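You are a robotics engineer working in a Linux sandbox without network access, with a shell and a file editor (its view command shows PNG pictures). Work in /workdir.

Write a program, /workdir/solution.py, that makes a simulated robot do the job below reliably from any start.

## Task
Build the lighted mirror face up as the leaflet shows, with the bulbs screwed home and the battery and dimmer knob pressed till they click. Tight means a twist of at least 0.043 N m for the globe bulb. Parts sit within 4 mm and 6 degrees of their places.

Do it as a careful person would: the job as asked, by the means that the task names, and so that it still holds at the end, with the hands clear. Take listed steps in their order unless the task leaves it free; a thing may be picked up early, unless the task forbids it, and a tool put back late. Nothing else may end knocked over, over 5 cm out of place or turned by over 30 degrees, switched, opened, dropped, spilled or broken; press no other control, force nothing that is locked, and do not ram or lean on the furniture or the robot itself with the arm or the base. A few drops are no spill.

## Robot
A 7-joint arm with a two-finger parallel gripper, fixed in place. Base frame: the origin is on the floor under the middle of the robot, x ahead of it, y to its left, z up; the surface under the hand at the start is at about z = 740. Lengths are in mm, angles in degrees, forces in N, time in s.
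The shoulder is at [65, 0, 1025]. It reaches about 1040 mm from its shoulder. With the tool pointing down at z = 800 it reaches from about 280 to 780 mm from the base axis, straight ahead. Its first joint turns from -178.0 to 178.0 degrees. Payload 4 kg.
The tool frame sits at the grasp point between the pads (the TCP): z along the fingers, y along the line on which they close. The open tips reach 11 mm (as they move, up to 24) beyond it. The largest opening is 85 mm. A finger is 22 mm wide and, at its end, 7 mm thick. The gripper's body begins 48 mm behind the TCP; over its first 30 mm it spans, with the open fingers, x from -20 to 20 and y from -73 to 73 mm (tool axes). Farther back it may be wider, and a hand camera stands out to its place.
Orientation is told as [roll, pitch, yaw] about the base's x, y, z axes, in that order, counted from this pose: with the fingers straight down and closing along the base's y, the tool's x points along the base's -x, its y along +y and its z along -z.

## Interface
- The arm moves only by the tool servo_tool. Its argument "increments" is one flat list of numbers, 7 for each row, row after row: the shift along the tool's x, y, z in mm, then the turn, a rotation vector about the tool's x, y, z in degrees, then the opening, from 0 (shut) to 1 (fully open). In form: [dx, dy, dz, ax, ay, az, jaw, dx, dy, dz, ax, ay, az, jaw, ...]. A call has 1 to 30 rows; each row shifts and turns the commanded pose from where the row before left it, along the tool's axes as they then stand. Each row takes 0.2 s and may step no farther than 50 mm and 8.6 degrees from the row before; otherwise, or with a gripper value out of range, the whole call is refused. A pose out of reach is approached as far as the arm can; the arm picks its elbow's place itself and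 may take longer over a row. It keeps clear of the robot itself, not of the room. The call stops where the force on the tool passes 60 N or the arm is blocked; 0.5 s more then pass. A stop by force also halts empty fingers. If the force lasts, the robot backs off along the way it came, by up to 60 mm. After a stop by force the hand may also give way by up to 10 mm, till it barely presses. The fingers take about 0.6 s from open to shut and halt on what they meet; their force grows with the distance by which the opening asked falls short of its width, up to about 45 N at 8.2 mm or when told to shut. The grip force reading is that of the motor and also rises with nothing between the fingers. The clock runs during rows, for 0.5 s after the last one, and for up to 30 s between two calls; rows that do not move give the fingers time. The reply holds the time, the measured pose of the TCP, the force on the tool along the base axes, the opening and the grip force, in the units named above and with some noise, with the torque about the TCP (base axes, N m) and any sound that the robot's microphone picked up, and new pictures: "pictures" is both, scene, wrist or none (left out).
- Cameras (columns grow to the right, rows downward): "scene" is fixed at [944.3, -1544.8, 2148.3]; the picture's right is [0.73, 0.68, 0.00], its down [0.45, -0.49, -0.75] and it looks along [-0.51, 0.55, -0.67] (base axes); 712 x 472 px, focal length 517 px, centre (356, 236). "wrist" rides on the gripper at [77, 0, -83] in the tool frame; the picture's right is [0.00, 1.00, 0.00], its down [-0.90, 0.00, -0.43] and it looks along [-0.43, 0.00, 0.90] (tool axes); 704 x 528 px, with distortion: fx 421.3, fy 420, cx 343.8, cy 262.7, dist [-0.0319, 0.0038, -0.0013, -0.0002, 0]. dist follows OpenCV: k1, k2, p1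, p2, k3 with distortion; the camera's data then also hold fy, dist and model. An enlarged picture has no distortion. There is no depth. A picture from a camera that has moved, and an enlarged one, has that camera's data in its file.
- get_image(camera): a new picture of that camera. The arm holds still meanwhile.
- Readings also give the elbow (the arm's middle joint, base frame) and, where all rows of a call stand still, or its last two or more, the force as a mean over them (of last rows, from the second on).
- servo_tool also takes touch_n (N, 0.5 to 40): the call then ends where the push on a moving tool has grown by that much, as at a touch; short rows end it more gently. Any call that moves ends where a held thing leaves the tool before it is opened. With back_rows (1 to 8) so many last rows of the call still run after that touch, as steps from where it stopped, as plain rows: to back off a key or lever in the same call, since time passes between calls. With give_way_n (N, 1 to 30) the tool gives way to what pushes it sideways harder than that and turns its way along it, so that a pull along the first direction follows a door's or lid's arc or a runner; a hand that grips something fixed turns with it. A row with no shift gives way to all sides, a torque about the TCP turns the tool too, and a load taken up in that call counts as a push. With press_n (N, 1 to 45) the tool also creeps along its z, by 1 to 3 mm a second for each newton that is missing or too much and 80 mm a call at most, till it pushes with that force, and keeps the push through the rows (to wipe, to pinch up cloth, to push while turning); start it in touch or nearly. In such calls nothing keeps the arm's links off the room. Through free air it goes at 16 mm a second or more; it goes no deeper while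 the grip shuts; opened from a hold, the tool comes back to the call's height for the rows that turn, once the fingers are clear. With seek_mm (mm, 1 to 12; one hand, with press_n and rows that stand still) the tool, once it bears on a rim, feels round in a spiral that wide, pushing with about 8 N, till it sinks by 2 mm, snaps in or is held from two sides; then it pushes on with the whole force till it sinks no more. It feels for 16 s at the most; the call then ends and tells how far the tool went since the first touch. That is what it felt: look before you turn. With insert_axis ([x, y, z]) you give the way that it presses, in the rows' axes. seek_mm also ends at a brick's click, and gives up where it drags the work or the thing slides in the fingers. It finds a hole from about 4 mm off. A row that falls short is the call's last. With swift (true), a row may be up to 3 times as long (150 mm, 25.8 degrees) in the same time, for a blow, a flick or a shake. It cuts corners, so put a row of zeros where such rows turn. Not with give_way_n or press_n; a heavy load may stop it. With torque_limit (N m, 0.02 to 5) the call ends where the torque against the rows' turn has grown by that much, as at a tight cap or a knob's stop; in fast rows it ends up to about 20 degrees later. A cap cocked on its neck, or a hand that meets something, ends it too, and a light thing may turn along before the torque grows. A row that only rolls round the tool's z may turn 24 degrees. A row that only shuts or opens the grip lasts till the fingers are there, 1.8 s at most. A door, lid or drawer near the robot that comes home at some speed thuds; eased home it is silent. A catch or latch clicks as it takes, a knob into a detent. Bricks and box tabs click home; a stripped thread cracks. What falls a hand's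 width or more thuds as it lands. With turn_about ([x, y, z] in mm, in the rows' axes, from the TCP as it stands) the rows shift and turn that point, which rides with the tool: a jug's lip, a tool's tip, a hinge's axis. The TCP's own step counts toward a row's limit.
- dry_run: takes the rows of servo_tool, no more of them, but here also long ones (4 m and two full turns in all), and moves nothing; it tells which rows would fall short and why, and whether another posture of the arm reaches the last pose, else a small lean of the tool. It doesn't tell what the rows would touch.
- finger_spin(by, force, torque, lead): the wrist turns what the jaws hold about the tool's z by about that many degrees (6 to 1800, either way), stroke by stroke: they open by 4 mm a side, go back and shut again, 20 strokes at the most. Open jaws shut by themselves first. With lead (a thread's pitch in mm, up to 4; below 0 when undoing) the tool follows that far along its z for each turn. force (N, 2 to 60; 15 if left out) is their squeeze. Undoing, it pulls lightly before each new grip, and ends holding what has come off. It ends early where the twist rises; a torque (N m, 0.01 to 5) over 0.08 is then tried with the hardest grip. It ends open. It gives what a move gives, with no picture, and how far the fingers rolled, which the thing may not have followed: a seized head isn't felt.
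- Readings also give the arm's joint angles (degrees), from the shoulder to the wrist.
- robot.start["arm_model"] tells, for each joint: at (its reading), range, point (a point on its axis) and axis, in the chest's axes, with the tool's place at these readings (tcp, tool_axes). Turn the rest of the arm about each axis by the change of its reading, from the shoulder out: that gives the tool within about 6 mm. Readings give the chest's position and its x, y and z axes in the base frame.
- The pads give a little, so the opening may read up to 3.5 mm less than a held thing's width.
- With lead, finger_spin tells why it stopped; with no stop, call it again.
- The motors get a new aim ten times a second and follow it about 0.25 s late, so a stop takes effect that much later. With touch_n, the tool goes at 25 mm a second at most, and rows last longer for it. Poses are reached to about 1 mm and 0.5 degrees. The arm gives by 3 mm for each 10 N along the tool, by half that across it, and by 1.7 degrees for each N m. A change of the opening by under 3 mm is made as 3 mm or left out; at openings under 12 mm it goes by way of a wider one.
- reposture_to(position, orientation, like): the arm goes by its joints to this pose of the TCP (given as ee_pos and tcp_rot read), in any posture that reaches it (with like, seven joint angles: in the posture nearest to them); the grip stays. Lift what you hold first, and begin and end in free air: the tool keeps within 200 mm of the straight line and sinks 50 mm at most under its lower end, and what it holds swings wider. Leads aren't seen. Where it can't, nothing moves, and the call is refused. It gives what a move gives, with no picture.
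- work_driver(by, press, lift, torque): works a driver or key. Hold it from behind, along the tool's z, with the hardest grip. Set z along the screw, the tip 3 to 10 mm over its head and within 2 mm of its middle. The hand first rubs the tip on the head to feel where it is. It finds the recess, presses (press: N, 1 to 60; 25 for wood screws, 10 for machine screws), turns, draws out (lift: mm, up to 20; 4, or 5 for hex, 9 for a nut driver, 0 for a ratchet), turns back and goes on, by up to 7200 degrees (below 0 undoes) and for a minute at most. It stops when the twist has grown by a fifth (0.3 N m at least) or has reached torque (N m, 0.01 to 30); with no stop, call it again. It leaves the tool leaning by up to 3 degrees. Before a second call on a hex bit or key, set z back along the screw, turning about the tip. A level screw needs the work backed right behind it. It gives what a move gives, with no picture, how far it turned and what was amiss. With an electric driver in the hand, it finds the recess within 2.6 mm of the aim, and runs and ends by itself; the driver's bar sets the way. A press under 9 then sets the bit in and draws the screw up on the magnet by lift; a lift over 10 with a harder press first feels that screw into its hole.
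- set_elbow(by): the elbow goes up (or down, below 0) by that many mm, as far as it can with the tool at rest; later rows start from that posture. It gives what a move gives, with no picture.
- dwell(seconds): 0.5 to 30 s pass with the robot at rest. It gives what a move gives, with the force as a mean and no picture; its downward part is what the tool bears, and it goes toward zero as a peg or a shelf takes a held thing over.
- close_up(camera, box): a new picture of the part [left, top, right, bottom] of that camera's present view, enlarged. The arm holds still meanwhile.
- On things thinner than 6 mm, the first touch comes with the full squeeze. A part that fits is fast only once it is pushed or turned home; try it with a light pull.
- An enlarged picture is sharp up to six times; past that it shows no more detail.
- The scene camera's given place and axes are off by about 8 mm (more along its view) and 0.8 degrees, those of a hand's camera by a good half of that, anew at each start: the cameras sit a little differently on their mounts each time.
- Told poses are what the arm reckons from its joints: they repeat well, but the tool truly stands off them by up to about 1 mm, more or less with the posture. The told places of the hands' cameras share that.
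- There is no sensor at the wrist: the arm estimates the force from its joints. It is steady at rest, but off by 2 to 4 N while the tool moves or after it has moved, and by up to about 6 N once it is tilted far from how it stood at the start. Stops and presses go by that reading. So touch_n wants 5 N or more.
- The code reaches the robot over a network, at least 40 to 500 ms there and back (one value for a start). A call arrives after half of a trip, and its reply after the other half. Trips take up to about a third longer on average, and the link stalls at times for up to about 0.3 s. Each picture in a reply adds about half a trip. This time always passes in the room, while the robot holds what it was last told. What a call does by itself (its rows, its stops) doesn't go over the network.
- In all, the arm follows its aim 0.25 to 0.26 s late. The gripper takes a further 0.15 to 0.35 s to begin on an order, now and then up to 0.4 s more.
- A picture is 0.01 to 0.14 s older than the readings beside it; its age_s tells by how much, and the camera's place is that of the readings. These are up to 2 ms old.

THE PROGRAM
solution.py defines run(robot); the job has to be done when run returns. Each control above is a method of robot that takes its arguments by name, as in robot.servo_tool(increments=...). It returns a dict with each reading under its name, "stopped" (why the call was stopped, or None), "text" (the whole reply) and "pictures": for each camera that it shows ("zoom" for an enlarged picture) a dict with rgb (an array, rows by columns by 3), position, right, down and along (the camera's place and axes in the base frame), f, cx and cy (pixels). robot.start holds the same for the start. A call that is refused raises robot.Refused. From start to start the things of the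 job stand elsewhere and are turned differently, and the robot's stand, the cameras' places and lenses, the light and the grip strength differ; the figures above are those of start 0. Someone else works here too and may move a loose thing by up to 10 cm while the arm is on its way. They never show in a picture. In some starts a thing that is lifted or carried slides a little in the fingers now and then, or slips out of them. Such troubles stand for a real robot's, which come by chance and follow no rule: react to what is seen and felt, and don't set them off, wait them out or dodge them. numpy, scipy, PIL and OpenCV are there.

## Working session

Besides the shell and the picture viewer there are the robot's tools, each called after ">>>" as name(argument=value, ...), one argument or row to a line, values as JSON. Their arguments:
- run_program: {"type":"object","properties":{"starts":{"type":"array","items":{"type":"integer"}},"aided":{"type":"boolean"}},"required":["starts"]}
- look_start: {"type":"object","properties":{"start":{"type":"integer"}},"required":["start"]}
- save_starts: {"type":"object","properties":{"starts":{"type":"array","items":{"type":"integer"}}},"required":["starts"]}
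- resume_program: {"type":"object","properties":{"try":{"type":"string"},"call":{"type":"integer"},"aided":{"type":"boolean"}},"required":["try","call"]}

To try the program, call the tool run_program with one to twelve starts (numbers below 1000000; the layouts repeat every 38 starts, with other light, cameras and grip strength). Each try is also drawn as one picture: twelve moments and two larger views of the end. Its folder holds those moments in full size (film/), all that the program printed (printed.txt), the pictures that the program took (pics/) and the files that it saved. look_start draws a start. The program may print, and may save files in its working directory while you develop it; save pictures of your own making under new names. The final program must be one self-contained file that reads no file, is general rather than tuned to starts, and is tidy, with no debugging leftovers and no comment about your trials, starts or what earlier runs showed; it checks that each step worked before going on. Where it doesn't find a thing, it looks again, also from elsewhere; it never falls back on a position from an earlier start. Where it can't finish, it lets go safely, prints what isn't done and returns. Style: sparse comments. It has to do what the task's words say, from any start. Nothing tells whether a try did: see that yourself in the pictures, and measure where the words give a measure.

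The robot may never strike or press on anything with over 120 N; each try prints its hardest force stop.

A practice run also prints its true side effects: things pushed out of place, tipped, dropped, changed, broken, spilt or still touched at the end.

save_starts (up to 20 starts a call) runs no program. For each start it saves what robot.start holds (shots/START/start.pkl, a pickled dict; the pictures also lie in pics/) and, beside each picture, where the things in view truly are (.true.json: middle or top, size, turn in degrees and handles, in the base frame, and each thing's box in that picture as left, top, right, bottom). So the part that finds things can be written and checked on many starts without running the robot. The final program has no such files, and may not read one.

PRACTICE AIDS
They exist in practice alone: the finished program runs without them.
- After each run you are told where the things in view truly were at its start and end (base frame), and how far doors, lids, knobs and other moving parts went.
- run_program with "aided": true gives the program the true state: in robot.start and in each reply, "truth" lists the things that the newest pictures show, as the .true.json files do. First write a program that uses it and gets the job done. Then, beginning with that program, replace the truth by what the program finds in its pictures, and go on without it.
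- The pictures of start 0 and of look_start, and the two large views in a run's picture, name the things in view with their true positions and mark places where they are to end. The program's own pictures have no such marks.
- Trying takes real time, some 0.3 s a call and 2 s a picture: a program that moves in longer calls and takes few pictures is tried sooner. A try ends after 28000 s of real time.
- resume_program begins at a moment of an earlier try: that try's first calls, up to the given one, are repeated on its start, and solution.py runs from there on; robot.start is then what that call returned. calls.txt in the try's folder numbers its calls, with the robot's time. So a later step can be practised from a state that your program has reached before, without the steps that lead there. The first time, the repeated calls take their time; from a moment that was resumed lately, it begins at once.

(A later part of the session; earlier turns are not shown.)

```bash
cd /workdir && cat src/a_geometry.py src/b_parts.py src/c_vision.py
```

```text
"""Builds the lighted mirror: battery, pane, trim rings, bulbs and dimmer knob, in the leaflet's order."""
from functools import cached_property
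from itertools import combinations, islice, product

import cv2
import numpy as np
from scipy.ndimage import map_coordinates
from scipy.optimize import least_squares
from scipy.spatial.transform import Rotation

X, Y, Z = np.eye(3)


class Trouble(Exception):
    pass


# ---------------------------------------------------------------- geometry (mm, degrees)

def norm(v):
    return np.linalg.norm(v, axis=-1)


def unit(v):
    return v / np.maximum(norm(v), 1e-9)[..., None]


def wrap(degrees):
    return (degrees + 180) % 360 - 180


def angle(a, b):
    return np.degrees(np.arctan2(norm(np.cross(a, b)), np.dot(a, b)))


def bearing(v):
    return np.degrees(np.arctan2(v[1], v[0]))


def toward(degrees):
    return np.array([np.cos(np.radians(degrees)), np.sin(np.radians(degrees)), 0])


def turn(vector):
    return Rotation.from_rotvec(vector, degrees=True).as_matrix()


def turn_of(R):
    return Rotation.from_matrix(R).as_rotvec(degrees=True)


def swing(a, b):
    """The shortest turn that takes direction a to b."""
    return unit(np.cross(a, b) + 1e-7 * X) * angle(a, b)


def hand(heading, lean=0, way=0):
    """Tool axes with the camera on the side `heading` and the fingers leaning toward `way`."""
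    return turn(lean * np.cross(toward(way), Z)) @ turn(heading * Z) @ np.diag([1, -1, -1])


def heading_and_tilt(R):
    tilt = swing(-Z, R[:, 2])
    return bearing(turn(-tilt) @ R[:, 0]), tilt


class Pose:
    def __init__(self, p=(0, 0, 0), R=np.eye(3)):
        self.p, self.R = np.array(p, float), R

    def __call__(self, points):
        return np.asarray(points) @ self.R.T + self.p

    def __matmul__(self, other):
        return Pose(self(other.p), self.R @ other.R)

    def local(self, points):
        return (points - self.p) @ self.R

    def inverse(self):
        return Pose(-self.p @ self.R, self.R.T)

    def moved(self, shift):
        return Pose(self.p + shift, self.R)

    def back(self, distance):
        return self.moved(-distance * self.R[:, 2])


# A curve is an array of (point, tangent) pairs.

def circle(r, at, count=32):
    t = np.arange(count) * 2 * np.pi / count
    out = np.c_[np.cos(t), np.sin(t), 0 * t]
    return np.stack([r * out + at, np.cross(Z, out)], 1)


def line(a, b, count):
    points = np.linspace(a, b, count + 2)[1:-1]
    return np.stack([points, np.tile(unit(np.subtract(b, a)), (count, 1))], 1)


def polygon(corners, z, step):
    ends = np.c_[corners, np.full(len(corners), z)].astype(float)
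    return np.concatenate([line(a, b, max(2, int(norm(b - a) / step))) for a, b in zip(ends, np.roll(ends, 1, 0))])


def rectangle(x0, x1, y0, y1, z, step):
    return polygon([(x0, y0), (x1, y0), (x1, y1), (x0, y1)], z, step)


NO_CURVE = np.zeros((0, 2, 3))


class Box:
    def __init__(self, x0, x1, y0, y1, z0, z1):
        self.middle = np.array([x1 + x0, y1 + y0, z1 + z0]) / 2
        self.half = np.array([x1 - x0, y1 - y0, z1 - z0]) / 2

    def distance(self, q):
        d = np.abs(q - self.middle) - self.half
        return norm(np.maximum(d, 0)) + np.minimum(d.max(-1), 0)

    def silhouette(self, eye):
        return NO_CURVE


class Hollowed(Box):
    def __init__(self, body, *holes):
        self.body, self.holes = body, holes

    def distance(self, q):
        return np.max([self.body.distance(q), *[-hole.distance(q) for hole in self.holes]], axis=0)


class Ball:
    def __init__(self, r, at=(0, 0, 0)):
        self.r, self.at = r, np.array(at)

    def distance(self, q):
        return norm(q - self.at) - self.r

    def silhouette(self, eye):
        k = self.r / norm(eye - self.at)
        return circle(self.r * np.sqrt(1 - k * k), self.r * k * Z, 48) @ turn(swing(Z, eye - self.at)).T + [self.at, 0 * Z]


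class Cone:
    """A cut cone or cylinder along z, hollow if it has a bore."""

    def __init__(self, r0, z0, r1, z1, bore=0, at=(0, 0)):
        self.r0, self.z0, self.r1, self.z1, self.bore, self.at = r0, z0, r1, z1, bore, np.array([*at, 0])
        self.outward, self.upward = unit(np.array([z1 - z0, r0 - r1]))

    def distance(self, q):
        r, z = norm((q - self.at)[..., :2]), q[..., 2]
        side = (r - self.r0) * self.outward + (z - self.z0) * self.upward
        if self.bore:
            side = np.maximum(side, self.bore - r)
        cap = np.maximum(self.z0 - z, z - self.z1)
        return np.hypot(np.maximum(side, 0), np.maximum(cap, 0)) + np.minimum(np.maximum(side, cap), 0)

    def silhouette(self, eye):
        eye = eye - self.at
        cosine = (self.r0 - self.upward / self.outward * (eye[2] - self.z0)) / max(norm(eye[:2]), 1e-6)
        if abs(cosine) > 0.95 or angle(eye, Z) < 12:
            return NO_CURVE
        ways = [toward(bearing(eye) + side * np.degrees(np.arccos(cosine))) for side in (1, -1)]
        count = int((self.z1 - self.z0) / 3) + 1
        return np.concatenate([line(self.at + self.r0 * w + self.z0 * Z, self.at + self.r1 * w + self.z1 * Z, count)
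                               for w in ways])


class Thread(Cone):
    """Too shiny to show a steady outline."""

    def silhouette(self, eye):
        return NO_CURVE

# ---------------------------------------------------------------- the parts of the kit

class Shape:
    def __init__(self, name, size, solids, edges, spheres=()):
        self.name, self.size, self.solids = name, size, solids
        self.edges = np.concatenate([NO_CURVE, *edges])
        self.spheres = np.array([(*p, 0) for p in self.edges[::3, 0]] + list(spheres))


SOCKETS = [(x, y) for x in (-105, 105) for y in (68, 0, -68)]
SOCKET_TOP, SHAFT_TOP, GLOBE_HOME, PANE_THICKNESS = 22, 12, 44, 3
SHAFT, POCKET = (0, -74), (0, 10)
POCKET_RIM = np.add(POCKET, [(36, 23.5), (15, 23.5), (15, 43), (-15, 43), (-15, 23.5), (-36, 23.5),
                             (-36, -23.5), (-15, -23.5), (-15, -43), (15, -43), (15, -23.5), (36, -23.5)])
TRAY_HOLES = [(x, y, 0) for x in (-70, 0, 70) for y in (-35, 35)]


def housing_with(bulbs):
    """The housing with bulbs home in these sockets."""
    body = Hollowed(Box(-125, 125, -95, 95, -40, 0), Box(-36, 36, -13.5, 33.5, -18, 9), Box(-15, 15, -33, 53, -14, 9))
    sockets = [Cone(10.5, 0, 10.5, SOCKET_TOP, at=s) for s in SOCKETS]
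    rims = [circle(r, (*s, z), 16) for s in SOCKETS if s not in bulbs for r, z in ((10.5, 0), (10.1, 21.9), (7.85, 22.2))]
    return Shape('housing', 170,
                 [body, Cone(3, 0, 3, SHAFT_TOP, at=SHAFT), *sockets, *[Ball(18.8, (*s, GLOBE_HOME)) for s in bulbs]],
                 [rectangle(-125, 125, -95, 95, 0, 14), polygon(POCKET_RIM, 0, 7), circle(3, (*SHAFT, SHAFT_TOP), 10), *rims])


# Flat parts have their origin in the middle of their top, small parts in their middle, the bulb in its globe's.
HOUSING = housing_with(())
PANE = Shape('pane', 180, [Box(-140, 140, -110, 110, -PANE_THICKNESS, 0)],
             [rectangle(-140, 140, -110, 110, 0, 10), circle(7.4, (*SHAFT, 0), 12),
              *[circle(11.5, (*s, 0), 20) for s in SOCKETS]])
TRAY = Shape('tray', 110, [Box(-90, 90, -55, 55, -15, 0)],
             [rectangle(-90, 90, -55, 55, 0, 10), *[circle(7.75, h, 12) for h in TRAY_HOLES]])
# In the tray's frame: the mat, the pane's rails, and the space beyond the end of the bench.
BOARD = Shape('board', 2000, [Box(-695, 185, -220, 80, -21, -15), Box(-627, -475, -117, -9, -15, 9),
                              Box(-999, -860, -999, 999, -99, 999)], [])
LEAFLET = Shape('leaflet', 400, [Box(-212, 212, 0, 305, -200, 0)], [rectangle(-212, 212, 0, 305, 0, 10)])
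BATTERY = Shape('battery', 45, [Box(-35, 35, -22.5, 22.5, -8, 8)],
                [rectangle(-34.6, 34.6, -22.1, 22.1, 7.6, 4), rectangle(-15.3, 15.3, -17.3, 17.3, 8.1, 3)])
RING = Shape('ring', 20, [Cone(17.5, -7, 17.5, 7, bore=12)],
             [circle(r, z * Z) for r in (17.5, 12) for z in (7, -7)])
KNOB = Shape('knob', 16, [Cone(12.9, -8, 12.9, 6.8), Cone(12.9, 6.8, 11.7, 8)],
             [circle(12.9, 6.8 * Z), circle(12.9, -7 * Z), circle(11.7, 8 * Z, 16)])
BULB = Shape('bulb', 36, [Ball(18.8), Cone(10.2, -21.8, 15.8, -10.5), Thread(6.6, -35, 6.6, -21.8)],
             [circle(10.1, -21.8 * Z)], [(0, 0, 0, 19), (0, 0, -25, 6.6), (0, 0, -29.5, 6.6)])
GLOBE = Shape('globe', 20, BULB.solids[:1], [])
SOCKET = Shape('socket', 25, [Cone(10.5, 0, 10.5, SOCKET_TOP)], [circle(10.5, 0 * Z), circle(10.5, 21 * Z)])
KIT = {BATTERY: 1, BULB: 6, RING: 6, KNOB: 1}


class Thing:
    def __init__(self, shape, pose):
        self.shape, self.pose = shape, pose

    def distance(self, points):
        q = self.pose.local(points)
        return np.min([solid.distance(q) for solid in self.shape.solids], axis=0)

    def gap(self, other):
        return (other.distance(self.pose(self.shape.spheres[:, :3])) - self.shape.spheres[:, 3]).min()

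    def outline(self, eye, others=()):
        """Its edges and silhouettes that show from `eye`, in its own frame."""
        curve = np.concatenate([self.shape.edges, *[s.silhouette(self.pose.local(eye)) for s in self.shape.solids]])
        points = self.pose(curve[:, 0])
        rays = unit(eye - points)
        blockers = [self, *[t for t in others if t is not self and t.may_hide(self, eye)]]
        travelled, hidden = np.full(len(points), 0.8), np.zeros(len(points), bool)
        for _ in range(22):
            gap = np.min([t.distance(points + rays * travelled[:, None]) for t in blockers], axis=0)
            hidden |= gap < -0.2
            travelled = np.minimum(travelled + np.maximum(gap, 1.2), norm(eye - points))
        return curve[~hidden]

    def may_hide(self, other, eye):
        way = np.linspace(other.pose.p, eye, 12)
        return self.distance(way).min() < other.shape.size + 15


def fingertip(width):
    """How far the fingertips reach beyond the TCP at this opening."""
    return np.sqrt(57.5 ** 2 - (width / 2 - 5.5) ** 2) - 33


def finger(width, side):
    """Spheres (x, y, z, r) that fill one finger with its linkage."""
    y, tip = width / 2, fingertip(width)
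    swung = np.radians(39 - 46 * width / 85)
    knuckle = np.array([30.6 + 31.7 * np.cos(swung), -83.5 + 31.7 * np.sin(swung)])
    joint = np.array([y + 25.5, tip - 51])
    spheres = [(x, y + dy, tip - dz, 1.5) for x in (-9.5, -3, 3, 9.5) for dy in (1.5, 6) for dz in (1.5, 7, 13, 20, 28)]
    spheres += [(x, y + dy, tip - dz, r) for x in (-6, 6) for dy, dz, r in ((7, 24, 5), (9, 33, 7), (16, 43, 8))]
    spheres += [(x, *yz, 8) for x in (-6, 6) for yz in np.linspace(joint, knuckle, 4)]
    spheres += [(x, *yz, 8) for x in (-12, 12) for yz in np.linspace((y + 7.5, tip - 44), (13, -77), 4)]
    return np.array(spheres) * (1, side, 1, 1)


WRIST = np.array([(0, y, -72, 22) for y in (-20, 0, 20)] + [(0, 0, -z, 46) for z in range(112, 340, 28)]
                 + [(79, 0, -90, 22), (55, 0, -112, 16)] + [(55, y, -185, 24) for y in (-30, 0, 30)], float)


def gripper(width):
    return np.concatenate([finger(width, 1), finger(width, -1), WRIST])


HAND = Shape('hand', 340, [], [], gripper(22))


# ---------------------------------------------------------------- seeing

def camera_pose(picture):
    axes = np.array([picture['right'], picture['down'], picture['along']], float).T
    return Pose(picture['position'], Rotation.from_matrix(axes).as_matrix())


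class Camera:
    """The wrist camera's told place on the tool, and the correction found for it."""

    def __init__(self, mount):
        self.mount, self.correction, self.doubt = mount, Pose(), 5


class View:
    def __init__(self, picture, camera, width):
        self.camera, self.width, self.told = camera, width, camera_pose(picture)
        self.tool = self.told @ camera.mount.inverse()
        self.rgb = picture['rgb']
        self.focal = np.array([picture['f'], picture.get('fy', picture['f'])])
        self.centre = np.array([picture['cx'], picture['cy']]) - 0.5
        self.lens = np.array(picture.get('dist', np.zeros(5)), float)
        self.mask_fingers(camera.doubt)

    @property
    def pose(self):
        return self.told @ self.camera.correction

    def project(self, points, pose=None):
        q = (pose or self.pose).local(points)
        depth = np.maximum(q[..., 2], 1)
        x, y = np.clip(q[..., 0] / depth, -2, 2), np.clip(q[..., 1] / depth, -2, 2)
        k1, k2, p1, p2, k3 = self.lens
        r = x * x + y * y
        g = 1 + r * (k1 + r * (k2 + r * k3)) + 2 * (p1 * y + p2 * x)
        return np.stack([x * g + p2 * r, y * g + p1 * r], -1) * self.focal + self.centre

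    def cast(self, pixels, z):
        """Where these pixels' rays meet the level z."""
        flat = cv2.undistortPoints(((pixels - self.centre) / self.focal).reshape(-1, 1, 2), np.eye(3), self.lens)[:, 0]
        rays = np.c_[flat, np.ones(len(flat))] @ self.pose.R.T
        return self.pose.p + rays * (z - self.pose.p[2]) / np.minimum(rays[:, 2:], -1e-3)

    def frames(self, point, margin=0):
        uv = self.project(point)
        return (uv > -margin).all() and (uv < np.add(self.rgb.shape[1::-1], margin)).all()

    def scale(self, point):
        return self.focal[0] / max(self.pose.local(point)[2], 50)

    def mask_fingers(self, margin):
        mask = np.zeros(self.rgb.shape[:2], np.uint8)
        mask[3:-3, 3:-3] = 1
        corners = np.array(list(product((-1, 1), repeat=3)))
        for side in (1, -1):
            spheres = finger(self.width, side)
            for part in (spheres[:44], spheres[42:46], spheres[44:][spheres[44:, 2] > -50]):
                points = (part[:, None, :3] + corners * (part[:, 3, None, None] + margin)).reshape(-1, 3)
                cv2.fillConvexPoly(mask, cv2.convexHull(self.project(self.tool(points)).astype(np.int32)), 0)
        self.clear = mask.astype(bool)

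    def pixel(self, uv):
        rows, columns = self.rgb.shape[:2]
        return np.clip(uv[..., 1] + 0.5, 0, rows - 1).astype(int), np.clip(uv[..., 0] + 0.5, 0, columns - 1).astype(int)

    def colours(self, points):
        pixels = self.pixel(self.project(points))
        return self.rgb[pixels][self.clear[pixels]].astype(float)

    def slopes(self, blur):
        """Colour gradients along x and y, relative to the brightness nearby."""
        image = cv2.GaussianBlur(self.rgb.astype(np.float32), (0, 0), blur)
        level = cv2.GaussianBlur(image.mean(2), (0, 0), 3)[..., None] + 50
        return [cv2.Sobel(image, -1, dx, 1 - dx) * (blur / 8) / level for dx in (1, 0)]

    @cached_property
    def sharp(self):
        return np.dstack(self.slopes(0.8)).astype(np.float16)

    @cached_property
    def grain(self):
        """Per pixel, the edge direction doubled, as a complex number that is small where there is no clear edge."""
        gx, gy = self.slopes(1.1)
        xx, yy, xy = (gx * gx).sum(2), (gy * gy).sum(2), (gx * gy).sum(2)
        field = np.dstack([xx - yy, 2 * xy]) / (xx + yy + 0.025 ** 2)[..., None]
        return cv2.GaussianBlur(field, (0, 0), 0.8).view(np.complex64)[..., 0] * self.clear

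    def trace(self, pose, curve):
        """Pixels and normals of a curve."""
        uv = self.project(pose(curve[:, 0]))
        along = unit(self.project(pose(curve[:, 0] + 0.05 * curve[:, 1])) - uv)
        return uv, along[:, ::-1] * (1, -1)

    def edges(self, uv, normals, reach):
        """Along each normal the likeliest edge within about `reach` pixels: its offset and its clearness, 0 to 1."""
        steps = np.arange(-np.ceil(2 * reach + 1), np.ceil(2 * reach + 1.1), 0.5)
        spots = uv[:, None] + normals[:, None] * steps[:, None]
        corner = np.floor(spots)
        share, g = spots - corner, 0
        for offset in product((0, 1), repeat=2):
            g = g + self.sharp[self.pixel(corner + offset)] * np.prod(np.where(offset, share, 1 - share), -1)[..., None]
        nx, ny = normals.T[:, :, None, None]
        across, along = norm(g[..., :3] * nx + g[..., 3:] * ny), norm(g[..., :3] * ny - g[..., 3:] * nx)
        a, b, c = across[:, :-2], across[:, 1:-1], across[:, 2:]
        strength = np.maximum(b - 1.5 * along[:, 1:-1], 0) * ((b >= a) & (b > c))
        clearness = strength ** 2 / (strength ** 2 + 0.02 ** 2)
        offsets = steps[1:-1] + 0.25 * (a - c) / np.minimum(a - 2 * b + c, -1e-9)
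        best = np.arange(len(uv)), (clearness * strength ** 0.25 * np.exp(-0.5 * (steps[1:-1] / reach) ** 2)).argmax(1)
        return np.clip(offsets[best], -99, 99), clearness[best]


def shown(thing, view, others=()):
    curve = thing.outline(view.pose.p, others)
    return curve[view.clear[view.pixel(view.project(thing.pose(curve[:, 0])))]]


def scan(thing, views, shifts, others=()):
    """How well the thing's outline meets the views' edges after each of these small shifts, up to 1."""
    total, seen, most = 0, 0, 1
    for view in views:
        curve = thing.outline(view.pose.p, others)
        uv, normals = view.trace(thing.pose, curve)
        drift = np.array([view.trace(thing.pose.moved(axis), curve)[0] - uv for axis in (X, Y, Z)], np.float32)
        pixels = view.pixel(np.tensordot(shifts.astype(np.float32), drift, 1) + uv.astype(np.float32))
        total = total + (view.grain[pixels] @ np.conj((normals @ [1, 1j]) ** 2).astype(np.complex64)).real
        seen, most = seen + view.clear[pixels].sum(1), max(most, len(curve))
    return total / np.maximum(seen, 0.7 * most)


def sightings(shape, view, places, floor):
    """The spots, best first, within 30 mm of these poses where the shape's outline scores above `floor`."""
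    found = []
    for place in places:
        if view.frames(place.p, 30 * view.scale(place.p)):
            shifts = grid(31, np.clip(2.4 / view.scale(place.p), 1, 2))
            scores = scan(Thing(shape, place), [view], shifts @ place.R.T)
            found += [(scores[i], place.moved(place.R @ shifts[i])) for i in np.argsort(-scores)[:60] if scores[i] > floor]
    kept = []
    for score, pose in sorted(found, key=lambda f: -f[0]):
        if all(norm(pose.p - other.p) > 14 for _, other in kept):
            kept.append((score, pose))
    return kept


def grid(reach, step):
    ticks = np.arange(-(reach // step), reach // step + 1) * step
    return np.array(list(product(ticks, ticks, [0])), float)


def matches(thing, view, curve, reach):
    uv, normals = view.trace(thing.pose, curve)
    offsets, clearness = view.edges(uv, normals, reach)
    return uv + normals * offsets[:, None], normals, clearness


def fit(thing, views, shift, spin, others=(), reach=2.5, free_camera=False):
    """Pull the thing's outline onto the edges within about `reach` mm.

    `shift` and `spin` say how far it is likely to be off, along and about its own axes.
    """
    start, camera = thing.pose, views[0].camera
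    spread = np.r_[np.broadcast_to(shift, 3), np.broadcast_to(spin, 3), [5, 5, 5, 1, 1, 1] * free_camera]
    x = np.zeros(len(spread))

    def settle(x):
        d = x * spread
        thing.pose = start @ Pose(d[:3], turn(d[3:6]))
        if free_camera:
            camera.correction = Pose(d[6:9], turn(d[9:]))

    def misses(x):
        settle(x)
        return np.concatenate([((view.project(thing.pose(curve[:, 0])) - spots) * normals).sum(1) * weights
                               for view, curve, spots, normals, weights in pairs] + [0.5 * x])

    for stage, share in enumerate((1, 0.7, 0.5, 0.3, 0.2, 0.15)):
        if stage in (0, 3):
            curves = [shown(thing, view, others) for view in views]
        pairs = []
        for view, curve in zip(views, curves):
            pixels = max(reach * share * view.scale(thing.pose.p), 1.2)
            spots, normals, clearness = matches(thing, view, curve, pixels)
            miss = ((view.project(thing.pose(curve[:, 0])) - spots) * normals).sum(1)
            pairs.append((view, curve, spots, normals, np.sqrt(clearness / (1 + (1.5 * miss / pixels) ** 2))))
        x = least_squares(misses, x, max_nfev=3).x
        settle(x)
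    return agreement(thing, views, others)


def support(thing, views, others=(), slack=0.25):
    """For each visible point of the thing's outline, how well it lies on an edge, 0 to 1."""
    shares = []
    for view in views:
        pixels = 0.6 + slack * view.scale(thing.pose.p)
        offsets, clearness = view.edges(*view.trace(thing.pose, shown(thing, view, others)), pixels)
        shares.append(clearness * np.exp(-0.5 * (offsets / pixels) ** 2))
    return np.concatenate(shares)


def agreement(thing, views, others=(), slack=0.25):
    shares = support(thing, views, others, slack)
    return shares.sum() / max(len(shares), 30)
```

```bash
cd /workdir && cat src/d_arm.py src/e_find.py
```

```text
# ---------------------------------------------------------------- the arm

SHOULDER = np.array([60, 0, 1025])
UPPER_ARM, FOREARM, WRIST_TO_TCP = 421, 314, 309.5


def roll(pose):
    """About what the last joint reads at this pose."""
    return wrap(heading_and_tilt(pose.R)[0] - bearing(pose.back(WRIST_TO_TCP).p - SHOULDER))


def ease(pose):
    """How far the pose is from the limits of reach and wrist bend, in about degrees; below 0 it is beyond them."""
    span = pose.back(WRIST_TO_TCP).p - SHOULDER
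    length = norm(span)
    room = min(UPPER_ARM + FOREARM - 2 - length, length - 255) / 2
    if room < 0:
        return room
    bend = np.degrees(np.arccos((FOREARM ** 2 + length ** 2 - UPPER_ARM ** 2) / (2 * FOREARM * length)))
    forearm = turn(bend * unit(np.cross(Z, span))) @ span
    return min(room, 115 - angle(forearm, pose.R[:, 2]))


class Arm:
    def __init__(self, robot):
        self.robot, self.jaw, self.clicks = robot, 85, 0
        self.note(robot.start)

    def note(self, reply):
        R = Rotation.from_euler('xyz', reply['tcp_rot'], degrees=True).as_matrix() @ np.diag([-1, 1, -1])
        self.reply, self.pose, self.width = reply, Pose(reply['ee_pos'], R), reply['grip_width']
        self.clicks += 'heard: snap' in reply.get('text', '')
        return reply

    def rows(self, path, step, sweep, start=None):
        rows, here = [], start or self.pose
        for goal in path:
            shift, spin = goal.p - here.p, turn_of(here.R.T @ goal.R)
            n = int(max(norm(shift) / step, norm(spin) / sweep)) + 1
            rows += [[*(shift / n @ here.R @ turn(spin * k / n)), *(spin / n), self.jaw / 85] for k in range(n)]
            here = goal
        return rows

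    def send(self, rows, **options):
        for i in range(0, len(rows), 30):
            reply = self.note(self.robot.servo_tool(increments=np.ravel(rows[i:i + 30]).tolist(), **options))
            if reply['stopped'] or 'out of reach' in reply['text']:
                return False
        return True

    def move(self, *path, step=45, sweep=8, start=None, **options):
        """Go through these poses in straight lines; tells whether it got to the end."""
        return self.send(self.rows(path, step, sweep, start), **options)

    def stay(self, count=1, **options):
        return self.send([[0] * 6 + [self.jaw / 85]] * count, **options)

    @property
    def holding(self):
        return self.width > self.jaw + 1.5

    def grip(self, jaw):
        self.jaw = jaw
        self.stay()

    def reaches(self, path):
        rows = self.rows(path, 400, 45)
        if len(rows) > 30:
            return False
        try:
            return 'every row is in reach' in self.robot.dry_run(increments=np.ravel(rows).tolist())['text']
        except self.robot.Refused:
            return False

    def glides(self, goal, rise):
        """Arched paths to the goal, turning the hand one way round or the other, the likelier first."""
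        (h0, tilt0), (h1, tilt1) = heading_and_tilt(self.pose.R), heading_and_tilt(goal.R)
        now = self.reply['joint angles'][6]
        now += wrap(roll(self.pose) - now)
        ends = [roll(goal)] + [roll(goal) - np.sign(roll(goal)) * 360] * int(abs(roll(goal)) > 130)
        for end in sorted(ends, key=lambda e: abs(e) + abs(e - now) / 4):
            sweep = end - now + wrap(h1 - h0 - end + now)
            n = int(max(norm(goal.p - self.pose.p) / 70, abs(sweep) / 25, norm(tilt1 - tilt0) / 15, 3 * (rise > 0))) + 1
            yield [Pose(self.pose.p + t * (goal.p - self.pose.p) + rise * min(1, 4 * t, 4 - 4 * t) * Z,
                        turn(tilt0 + t * (tilt1 - tilt0)) @ hand(h0 + t * sweep)) for t in np.arange(1, n + 1) / n]


# ---------------------------------------------------------------- finding things

TABLE = 740
CELLS = list(product(range(-510, 600, 60), range(-210, 340, 60)))


def mat_middle(views):
    """Roughly where the teal mat lies within reach, or None."""
    for view in views:
        r, g, b = cv2.GaussianBlur(view.rgb, (0, 0), 1).astype(float).transpose(2, 0, 1)
        pixels = np.argwhere((g > 1.12 * r + 4) & (b > 0.98 * r) & (b < 1.15 * g))[:, ::-1]
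        if len(pixels) > 100:
            spots = view.cast(pixels, TABLE)
            spots = spots[norm(spots[:, :2]) < 1000]
            if len(spots) > 100:
                return np.percentile(spots, (5, 95), axis=0).mean(0)


def disc(centre, r, R=np.eye(3)):
    return np.concatenate([circle(k * r, 0 * Z, int(20 * k))[:, 0] for k in (0.3, 0.65, 1)]) @ R.T + centre


def find_housing(view, level):
    """The housing, told by its pattern of dark sockets on white."""
    below = view.cast(view.centre[None], level)[0]
    sockets = []
    for _, pose in sightings(SOCKET, view, [Pose(below + cell) for cell in grid(360, 60)], 0.4):
        body, around = view.colours(disc(pose(11 * Z), 6)), view.colours(pose(circle(19, 0 * Z)[:, 0]))
        if len(body) and len(around) and np.median(body) < 0.55 * np.median(around.min(1)):
            sockets.append(pose.p)
    sockets, model, guesses = np.array(sockets[:14]), np.c_[SOCKETS, np.zeros(6)], []
    for (a, b), (m, n) in product(combinations(sockets, 2), product(model, model)):
        if abs(norm(b - a) / max(norm(n - m), 1) - 1) < 0.08:
            R = turn((bearing(b - a) - bearing(n - m)) * Z)
            pose = Pose((a + b - R @ (m + n)) / 2, R)
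            misses = norm(pose(model)[:, None] - sockets).min(1)
            if (misses < 9).sum() >= 4 and R[:, 1] @ (pose.p - SHOULDER) > 0:
                guesses.append((np.minimum(misses, 9).sum(), pose))
    for _, pose in sorted(guesses, key=lambda g: g[0])[:3]:
        housing = Thing(HOUSING, pose)
        if fit(housing, [view], 10, (1, 1, 3), reach=6) > 0.5:
            return housing


def find_large(shape, views, hint, reach, yaws, others):
    """The best match of a large outline around `hint`, with its agreement."""
    views = sorted(views, key=lambda view: -len(shown(Thing(shape, hint), view)))[:6]
    shifts, best = grid(30, 2), (-1, hint)
    for cell, yaw in product(grid(reach, 60), yaws):
        place = Pose(hint.p + cell, turn(yaw * Z) @ hint.R)
        scores = scan(Thing(shape, place), views, shifts)
        best = max(best, (scores.max(), place.moved(shifts[scores.argmax()])), key=lambda b: b[0])
    thing = Thing(shape, best[1])
    fit(thing, views, 4, 1, others, reach=4)
    return thing, agreement(thing, views, others, 0.8)


def coloured_like(shape, pose, view):
    """Bulbs are evenly light, the knob is evenly dark, the battery is blue, and a ring is none of these."""
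    spots = {KNOB: disc(8 * Z, 9), BATTERY: np.r_[disc((27, 0, 8), 6), disc((-27, 0, 8), 6)]}.get(shape, disc(0, 13))
    colours = view.colours(pose(spots))
    if len(colours) < 10:
        return False
    typical, (dim, bright) = np.median(colours, 0), np.percentile(colours.mean(1), (15, 85))
    light = dim > max(100, 0.65 * bright) and typical.min() > 0.6 * typical.max()
    dark = bright < min(170, 1.6 * dim + 8) and typical.min() > 0.5 * typical.max()
    return {BULB: light, KNOB: dark, BATTERY: blue(typical), RING: not light}[shape]


def blue(rgb):
    return (rgb[..., 2] > 1.3 * rgb[..., 0] + 5) & (rgb[..., 2] > 1.13 * rgb[..., 1] + 3)


def guesses(shape, view, frame, cells):
    """Scored poses at which one picture suggests this kind of part, on a floor 6 mm above `frame` or on `frame` itself."""
    if shape is BATTERY:
        mask = cv2.morphologyEx(blue(cv2.blur(view.rgb, (3, 3))).astype(np.uint8), cv2.MORPH_CLOSE, np.ones((5, 5)))
        blobs, _ = cv2.findContours(cv2.dilate(mask * view.clear, np.ones((3, 3))), cv2.RETR_EXTERNAL, cv2.CHAIN_APPROX_NONE)
        for blob in filter(lambda b: cv2.contourArea(b) > 150, blobs):
            middle, sides, yaw = cv2.minAreaRect(view.cast(blob[:, 0], frame.p[2] + 20)[:, :2].astype(np.float32))
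            if min(sides) > 20 and max(sides) < 110:
                yield sides[0] * sides[1], Pose((*middle, frame.p[2] + 13), turn((yaw + 90 * (sides[1] > sides[0])) * Z))
    else:
        places = [frame @ Pose((*cell, 31 if shape is BULB else 12)) for cell in cells]
        yield from sightings(GLOBE if shape is BULB else shape, view, places, 0.55)


def best_views(thing, views, others):
    views = [view for view in views if view.frames(thing.pose.p, 10)]
    return sorted(views, key=lambda v: -len(shown(thing, v, others)) * v.scale(thing.pose.p))[:4]


def neck_score(bulb, views):
    """Evidence for the neck where it sticks out beside the globe: edges around it, the globe's colour within."""
    total = 0
    for view in views:
        eye = bulb.pose.local(view.pose.p)
        curve = np.concatenate([BULB.edges[::2], BULB.solids[1].silhouette(eye)])
        curve = curve[norm(np.cross(curve[:, 0], unit(eye))) > 20]
        uv, normals = view.trace(bulb.pose, curve)
        total += (view.grain[view.pixel(uv)] @ np.conj((normals @ [1, 1j]) ** 2)).real
        rim = unit(curve[:, 0] - np.outer(curve[:, 0] @ unit(eye), unit(eye))) * 16.5
        inner, outer = (view.pixel(view.project(bulb.pose(points))) for points in (rim, curve[:, 0] * (0.8, 0.8, 0.97)))
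        change = norm(view.rgb[inner].astype(float) - view.rgb[outer]) / (norm(view.rgb[inner].astype(float)) + 30)
        total -= (np.clip(4 * change - 0.3, 0, 1) * view.clear[outer]).sum()
    return total


def evidence(thing, views, others, slack=0.25):
    return (support(thing, views, others, slack) - 0.3).sum()


def best_fit(shape, poses, views, others, reach):
    """Slide the shape from each of these poses onto the edges; the one that ends up best."""
    shifts, tries = grid(reach, 1), [Thing(shape, pose) for pose in poses]
    for attempt in tries:
        attempt.pose = attempt.pose.moved(shifts[(scan(attempt, views, shifts, others) - 0.003 * norm(shifts)).argmax()])
    tries = sorted(tries, key=lambda t: -evidence(t, views, others, 1))[:2]
    for attempt in tries:
        spin = 0.5 if shape in (GLOBE, BULB) and attempt.pose.R[2, 2] > 0.99 else 6
        fit(attempt, views, 2, (spin, spin, 6 if shape is BATTERY else 0.01), others)
    best = max(tries, key=lambda t: evidence(t, views, others))
    if shape in (GLOBE, BULB):
        return best.pose
    level = Thing(shape, Pose(best.pose.p, turn(bearing(best.pose.R[:, 0]) * Z)))
    fit(level, views, 2, (0.01, 0.01, 2 if shape is BATTERY else 0.01), others)
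    say('   level', shape.name, best.pose.p, angle(best.pose.R[:, 2], Z), evidence(best, views, others), evidence(level, views, others), len(support(best, views, others)))
    return (level if evidence(level, views, others) > 0.85 * evidence(best, views, others) else best).pose


def refine(thing, views, others, reach, depth):
    """Fit a small part that is within about `reach` mm sideways and `depth` mm in height of its pose."""
    others, poses = [t for t in others if t is not thing], [thing.pose.moved(z * Z) for z in range(-depth, depth + 1, 3)]
    if thing.shape is BULB:
        centre, reach = best_fit(GLOBE, [Pose(pose.p) for pose in poses], views, others, reach).p, 5
        poses = [Pose(centre + z * Z, R) for R in bulb_turns(centre, views, others) for z in (0, -4)]
    thing.pose = best_fit(thing.shape, poses, views, others, reach)
    return confirmed(thing, views, others)


def bulb_turns(centre, views, others):
    """The likeliest ways for a bulb to point, given the centre of its globe."""
    for thing in others:
        if thing.shape is TRAY and norm(np.add(TRAY_HOLES, 22 * Z) - thing.pose.local(centre)).min() < 7:
            return [np.eye(3)]
    bulbs = []
    for tilt in (68, 98):
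        around = [Thing(BULB, Pose(centre, turn(a * Z) @ turn(tilt * Y))) for a in range(0, 360, 8)]
        bulbs += sorted(around, key=lambda b: -neck_score(b, views))[:5]
    way = bearing(max(bulbs, key=lambda b: evidence(b, views, others, 0.6)).pose.R[:, 2])
    return [turn(way * Z) @ turn(tilt * Y) for tilt in (68, 84, 100, 120, 138)]


def confirmed(thing, views, others):
    score = agreement(thing, views, others)
    return score * (score > 0.42) * any(coloured_like(thing.shape, thing.pose, view) for view in views)


def find_small(shape, views, floors, known):
    """Parts of this kind that are not among the known things, the clearest first."""
    found, hints = [], [(*g, view) for view in views for floor in floors for g in guesses(shape, view, *floor)]
    for _, pose, view in sorted(hints, key=lambda hint: -hint[0]):
        others = known + [thing for _, thing in found]
        ray = np.linspace(pose.p, view.pose.p, 60)
        if coloured_like(shape, pose, view) and all(
                norm(ray - t.pose.p).min() > 17 if t.shape in KIT else t.distance(ray[1:]).min() > 0 for t in others):
            thing = Thing(shape, pose)
            score = refine(thing, best_views(thing, views, others), others, 14, 15 if shape is BULB else 3)
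            if score and all((t.shape is TRAY or thing.gap(t) > -5) and norm(t.pose.p - thing.pose.p) > 24 for t in others):
                found.append((score, thing))
    return [thing for _, thing in sorted(found, key=lambda f: -f[0])]
```

```bash
cd /workdir && cat src/f_bench.py
```

```text
# ---------------------------------------------------------------- moving and looking about the bench

SURVEY = [(-300, -20), (-190, -150), (10, -150), (190, -130), (380, -130), (400, 110), (220, 130)]
OUTSKIRTS = [(-30, 140), (-270, 150), (-480, 100), (-480, -150), (540, -130), (540, 100), (450, 280), (280, 290)]


class Bench:
    def __init__(self, robot):
        self.robot, self.arm = robot, Arm(robot)
        self.camera = Camera(self.arm.pose.inverse() @ camera_pose(robot.start['pictures']['wrist']))
        self.things, self.loose, self.built, self.held = [], [], [], None
        self.table, self.dropped = TABLE, False

    def but(self, *excluded):
        return [thing for thing in self.things if thing not in excluded]

    def gaps(self, poses, width, things, load=None):
        """For each tool pose, the least distance of the hand and its load from these things and the table."""
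        spheres = gripper(width)
        if load:
            spheres = np.r_[spheres, np.c_[load.pose(load.shape.spheres[:, :3]), load.shape.spheres[:, 3]]]
        points = np.array([pose(spheres[:, :3]) for pose in poses])
        least = (points[..., 2] - spheres[:, 3]).min(1) - self.table
        for thing in things:
            near = norm(points - thing.pose.p) < thing.shape.size + spheres[:, 3] + 40
            distances = np.full(near.shape, np.inf)
            distances[near] = thing.distance(points[near])
            least = np.minimum(least, (distances - spheres[:, 3]).min(1))
        return least

    def route(self, goal, then=()):
        """A clear path to the goal from which the poses `then` are in reach too, or None."""
        width = max(self.arm.width, self.arm.jaw)
        needed = min(25, self.gaps([self.arm.pose, goal], width, self.things, self.held).min() - 3)
        for rise in (0, 50, 110, 180):
            for path in self.arm.glides(goal, rise):
                halves = [Pose((a.p + b.p) / 2, b.R) for a, b in zip([self.arm.pose, *path], path)]
                if self.gaps(path + halves, width, self.things, self.held).min() > needed:
                    if self.arm.reaches([*path, *then]):
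                        return path

    def travel(self, *goals):
        """Go to the first of these poses that has a clear path."""
        for goal in goals:
            path = self.route(goal)
            if path:
                return self.follow(*path)
        raise Trouble('no clear path')

    def follow(self, *path, **options):
        if not self.arm.move(*path, **options):
            raise Trouble(self.arm.reply['stopped'] or 'a pose was out of reach')

    def snap(self):
        return View(self.robot.get_image(camera='wrist')['pictures']['wrist'], self.camera, self.arm.width)

    def aimed(self, spot, R, distance, rise=0.12):
        """The tool pose with these axes whose camera sees the spot a little above the picture's middle."""
        mount = self.camera.mount
        return Pose(spot - R @ (mount.p + distance * mount.R @ (0, -rise, 1)), R)

    def roomy(self, poses):
        return [p for p in poses if ease(p) > 3 and self.gaps([p], 85, self.things, self.held)[0] > 25]

    def look(self, spot, distance, swivel=0, lean=25):
        """A picture of the spot from above, or None if there is no place to take it from."""
        out = bearing(spot - SHOULDER)
        poses = [self.aimed(spot, hand(out + swivel, lean + more, out), distance * farther)
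                 for farther in (1, 1.2) for more in (0, 10, 20, -12, 30)]
        for pose in self.roomy(poses)[:3]:
            path = self.route(pose)
            if path:
                self.follow(*path)
                return self.snap()

    def close_looks(self, spot, thing):
        """Two pictures, from side by side, of a small thing at this spot."""
        out = bearing(spot - SHOULDER)
        around = disc(spot + 8 * Z, 16)
        for distance, swivel, lean in product((210, 260, 330), (0, -50, 50), (15, 28, 40, 52, 2)):
            middle = self.aimed(spot, hand(out + swivel, lean, out), distance)
            pair = sorted([middle.moved(s * 0.21 * distance * middle.R[:, 1]) for s in (1, -1)],
                          key=lambda p: norm(p.p - self.arm.pose.p))
            sight = np.concatenate([np.linspace(around, p(self.camera.mount.p), 24)[2:] for p in pair])
            if len(self.roomy(pair)) < 2 or any(t.distance(sight).min() < 0 for t in self.things if t is not thing):
                continue
            path = self.route(pair[0], pair[1:])
            if path:
                self.follow(*path)
                first = self.snap()
                self.follow(pair[1])
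                return [first, self.snap()]
        raise Trouble(f'no view of the {thing.shape.name}')

    def seek_housing(self):
        pictures = self.robot.start['pictures']
        guess = mat_middle([View(pictures[name], self.camera, 85) for name in ('scene', 'wrist')])
        spots = [r * toward(a) + TABLE * Z for a in range(-150, 180, 25) for r in (450, 680)]
        guess = self.arm.pose.p * (1, 1, 0) + TABLE * Z if guess is None else guess
        for spot in [guess, *sorted(spots, key=lambda s: norm(s - guess))]:
            view = self.look(spot, 400)
            housing = view and find_housing(view, TABLE + 46)
            if housing:
                return housing, view
        raise Trouble('the housing was not found')

    def explore(self):
        """Find the housing, calibrate the camera on it, and map what stands around it."""
        self.housing, first = self.seek_housing()
        self.housing.pose.R = turn(bearing(self.housing.pose.R[:, 0]) * Z)
        say('housing', self.housing.pose.p, bearing(self.housing.pose.R[:, 0]))
        self.things, self.loose = [self.housing], []
        views = [self.look(self.housing.pose.p, *how) for how in ((300, 80, 12), (290, 20, 35), (280, -30, 0), (300, -85, 20))]
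        views = [first, *filter(None, views)]
        for reach in (9, 4, 2):
            score = fit(self.housing, views, 10, (0.01, 0.01, 3), reach=reach, free_camera=True)
        if abs(self.housing.pose.p[2] - 46 - TABLE) < 3:
            self.housing.pose.p[2] = TABLE + 46
            for reach in (4, 2):
                score = fit(self.housing, views, (2, 2, 0.01), (0.01, 0.01, 1), reach=reach, free_camera=True)
        say('calibrated', score, self.housing.pose.p, self.camera.correction.p, turn_of(self.camera.correction.R))
        if score < 0.5 or len(views) < 4:
            raise Trouble('the camera could not be calibrated')
        self.camera.doubt, self.table = 0.6, self.housing.pose.p[2] - 46
        for view in views:
            view.mask_fingers(self.camera.doubt)
        self.frame = Pose(self.housing.pose.p * (1, 1, 0) + self.table * Z, self.housing.pose.R)
        self.things.append(Thing(LEAFLET, self.frame @ Pose((0, 140, 0), turn(60 * X))))
        views += self.survey(SURVEY)
        self.things.pop()
        self.tray = self.locate(TRAY, views, (255, 35, 21), 0, (-2, 0, 2))
        self.things.append(Thing(BOARD, self.tray.pose))
        self.locate(LEAFLET, views, (-20, 160, 3), 60, range(-12, 13, 2))
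        self.pane = self.locate(PANE, views, (-295, -25, 33), 0, range(-4, 5, 2))
        self.take_stock([first, *views[-len(SURVEY):]])
        for shape in KIT:
            while self.missing(shape) and self.search(shape, self.arm.pose.p, 1):
                pass

    def stock(self, shape):
        return [thing for thing in self.loose if thing.shape is shape]

    def missing(self, shape):
        return KIT[shape] - sum(thing.shape is shape for thing in [*self.things, self.held] if thing)

    def forget(self, thing):
        self.things.remove(thing)
        self.loose.remove(thing)

    def take_stock(self, views):
        """Bring the loose parts up to date with these pictures."""
        floors = [(self.frame, CELLS)]
        if self.dropped:
            floors += [(top.pose.moved(-6 * Z), grid(120, 60)[:, :2]) for top in (self.housing, self.pane)]
        for thing in list(self.loose):
            plain = [v for v in views if len(shown(thing, v, self.things)) > 0.8 * len(thing.outline(v.pose.p))]
            if plain and support(thing, plain, self.things, 1.5).mean() < 0.45:
                say('gone', self.told(thing))
                self.forget(thing)
        for shape in filter(self.missing, KIT):
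            found = find_small(shape, views, floors, self.things)[:self.missing(shape)]
            self.things += found
            self.loose += found
            say('found', *[self.told(t) for t in found])

    def search(self, shape, near, rounds):
        """Look around, from `near` outward, until one more part of this kind is known; tells whether it is."""
        near, wanted, views = self.frame.local(near)[:2], len(self.stock(shape)) + 1, []
        for swivel in (25, -45, 70)[:rounds]:
            for spot in sorted([near, near + (0, 50), *SURVEY, *OUTSKIRTS], key=lambda s: norm(s - near)):
                views = views[-1:] + self.survey([spot], swivel)
                self.take_stock(views)
                if len(self.stock(shape)) >= wanted:
                    return True
        return False

    def track(self, host, views, load=None):
        """Follow a small shift of the housing or tray; tells whether it was seen."""
        others, shifts = [*self.but(host), *filter(None, [load])], grid(5, 0.5)
        seen = Thing(host.shape, host.pose)
        seen.pose = seen.pose.moved(shifts[scan(seen, views, shifts, others).argmax()])
        score = fit(seen, views, (1, 1, 0.01), (0.01, 0.01, 0.2), others, reach=1.2)
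        say('track', host.shape.name, score, seen.pose.p - host.pose.p, self.told(seen))
        sure = score > 0.42 + 0.04 * norm(seen.pose(host.shape.edges[:, 0]) - host.pose(host.shape.edges[:, 0])).max().clip(0, 3)
        if sure:
            self.displace(host, seen.pose)
        return sure

    def displace(self, host, pose):
        change = pose @ host.pose.inverse()
        for thing in [host, *self.built * (host is self.housing)]:
            thing.pose = change @ thing.pose

    def overviews(self, thing, distance):
        looks = [self.look(thing.pose((x, -30, 0)), distance, swivel) for x, swivel in ((35, -20), (-35, 20))]
        if not any(looks):
            raise Trouble(f'no view of the {thing.shape.name}')
        return list(filter(None, looks))

    def refind(self, host):
        """Measure the housing or tray from above, wherever it has got to."""
        views = self.overviews(host, 360)
        if not self.track(host, views):
            top = self.pane if host is self.housing and self.pane in self.built else host
            seen, score = find_large(top.shape, views, top.pose, 120, range(-30, 31, 3), [])
            if score > 0.4:
                self.displace(host, Pose((*seen.pose.p[:2], host.pose.p[2]), turn(bearing(seen.pose.R[:, 0]) * Z)))
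            if not self.track(host, self.overviews(host, 300)):
                raise Trouble(f'the {host.shape.name} was not found again')

    def survey(self, spots, swivel=0):
        return list(filter(None, [self.look(self.frame((*spot, 0)), 365, swivel) for spot in spots]))

    def level(self, thing, z, views):
        """Fit a flat thing that is known to lie level at this height."""
        thing.pose = Pose((*thing.pose.p[:2], z), turn(bearing(thing.pose.R[:, 0]) * Z))
        fit(thing, views, (2, 2, 0.01), (0.01, 0.01, 1), self.things)

    def locate(self, shape, views, usual, slope, yaws):
        """Find a large thing, first near where it belongs beside the housing, then with new pictures farther around."""
        hint = self.frame @ Pose(usual, turn(slope * X))
        for reach in (60, 180):
            thing, score = find_large(shape, views, hint, reach, yaws, self.things)
            say(shape.name, score, self.frame.local(thing.pose.p), turn_of(hint.R.T @ thing.pose.R))
            if score > 0.4:
                if not slope:
                    self.level(thing, hint.p[2], views)
                self.things.append(thing)
                return thing
            views = views + self.survey([np.add(usual[:2], d) for d in ((-90, -40), (90, -40))], 30)
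        raise Trouble(f'the {shape.name} was not found')
```

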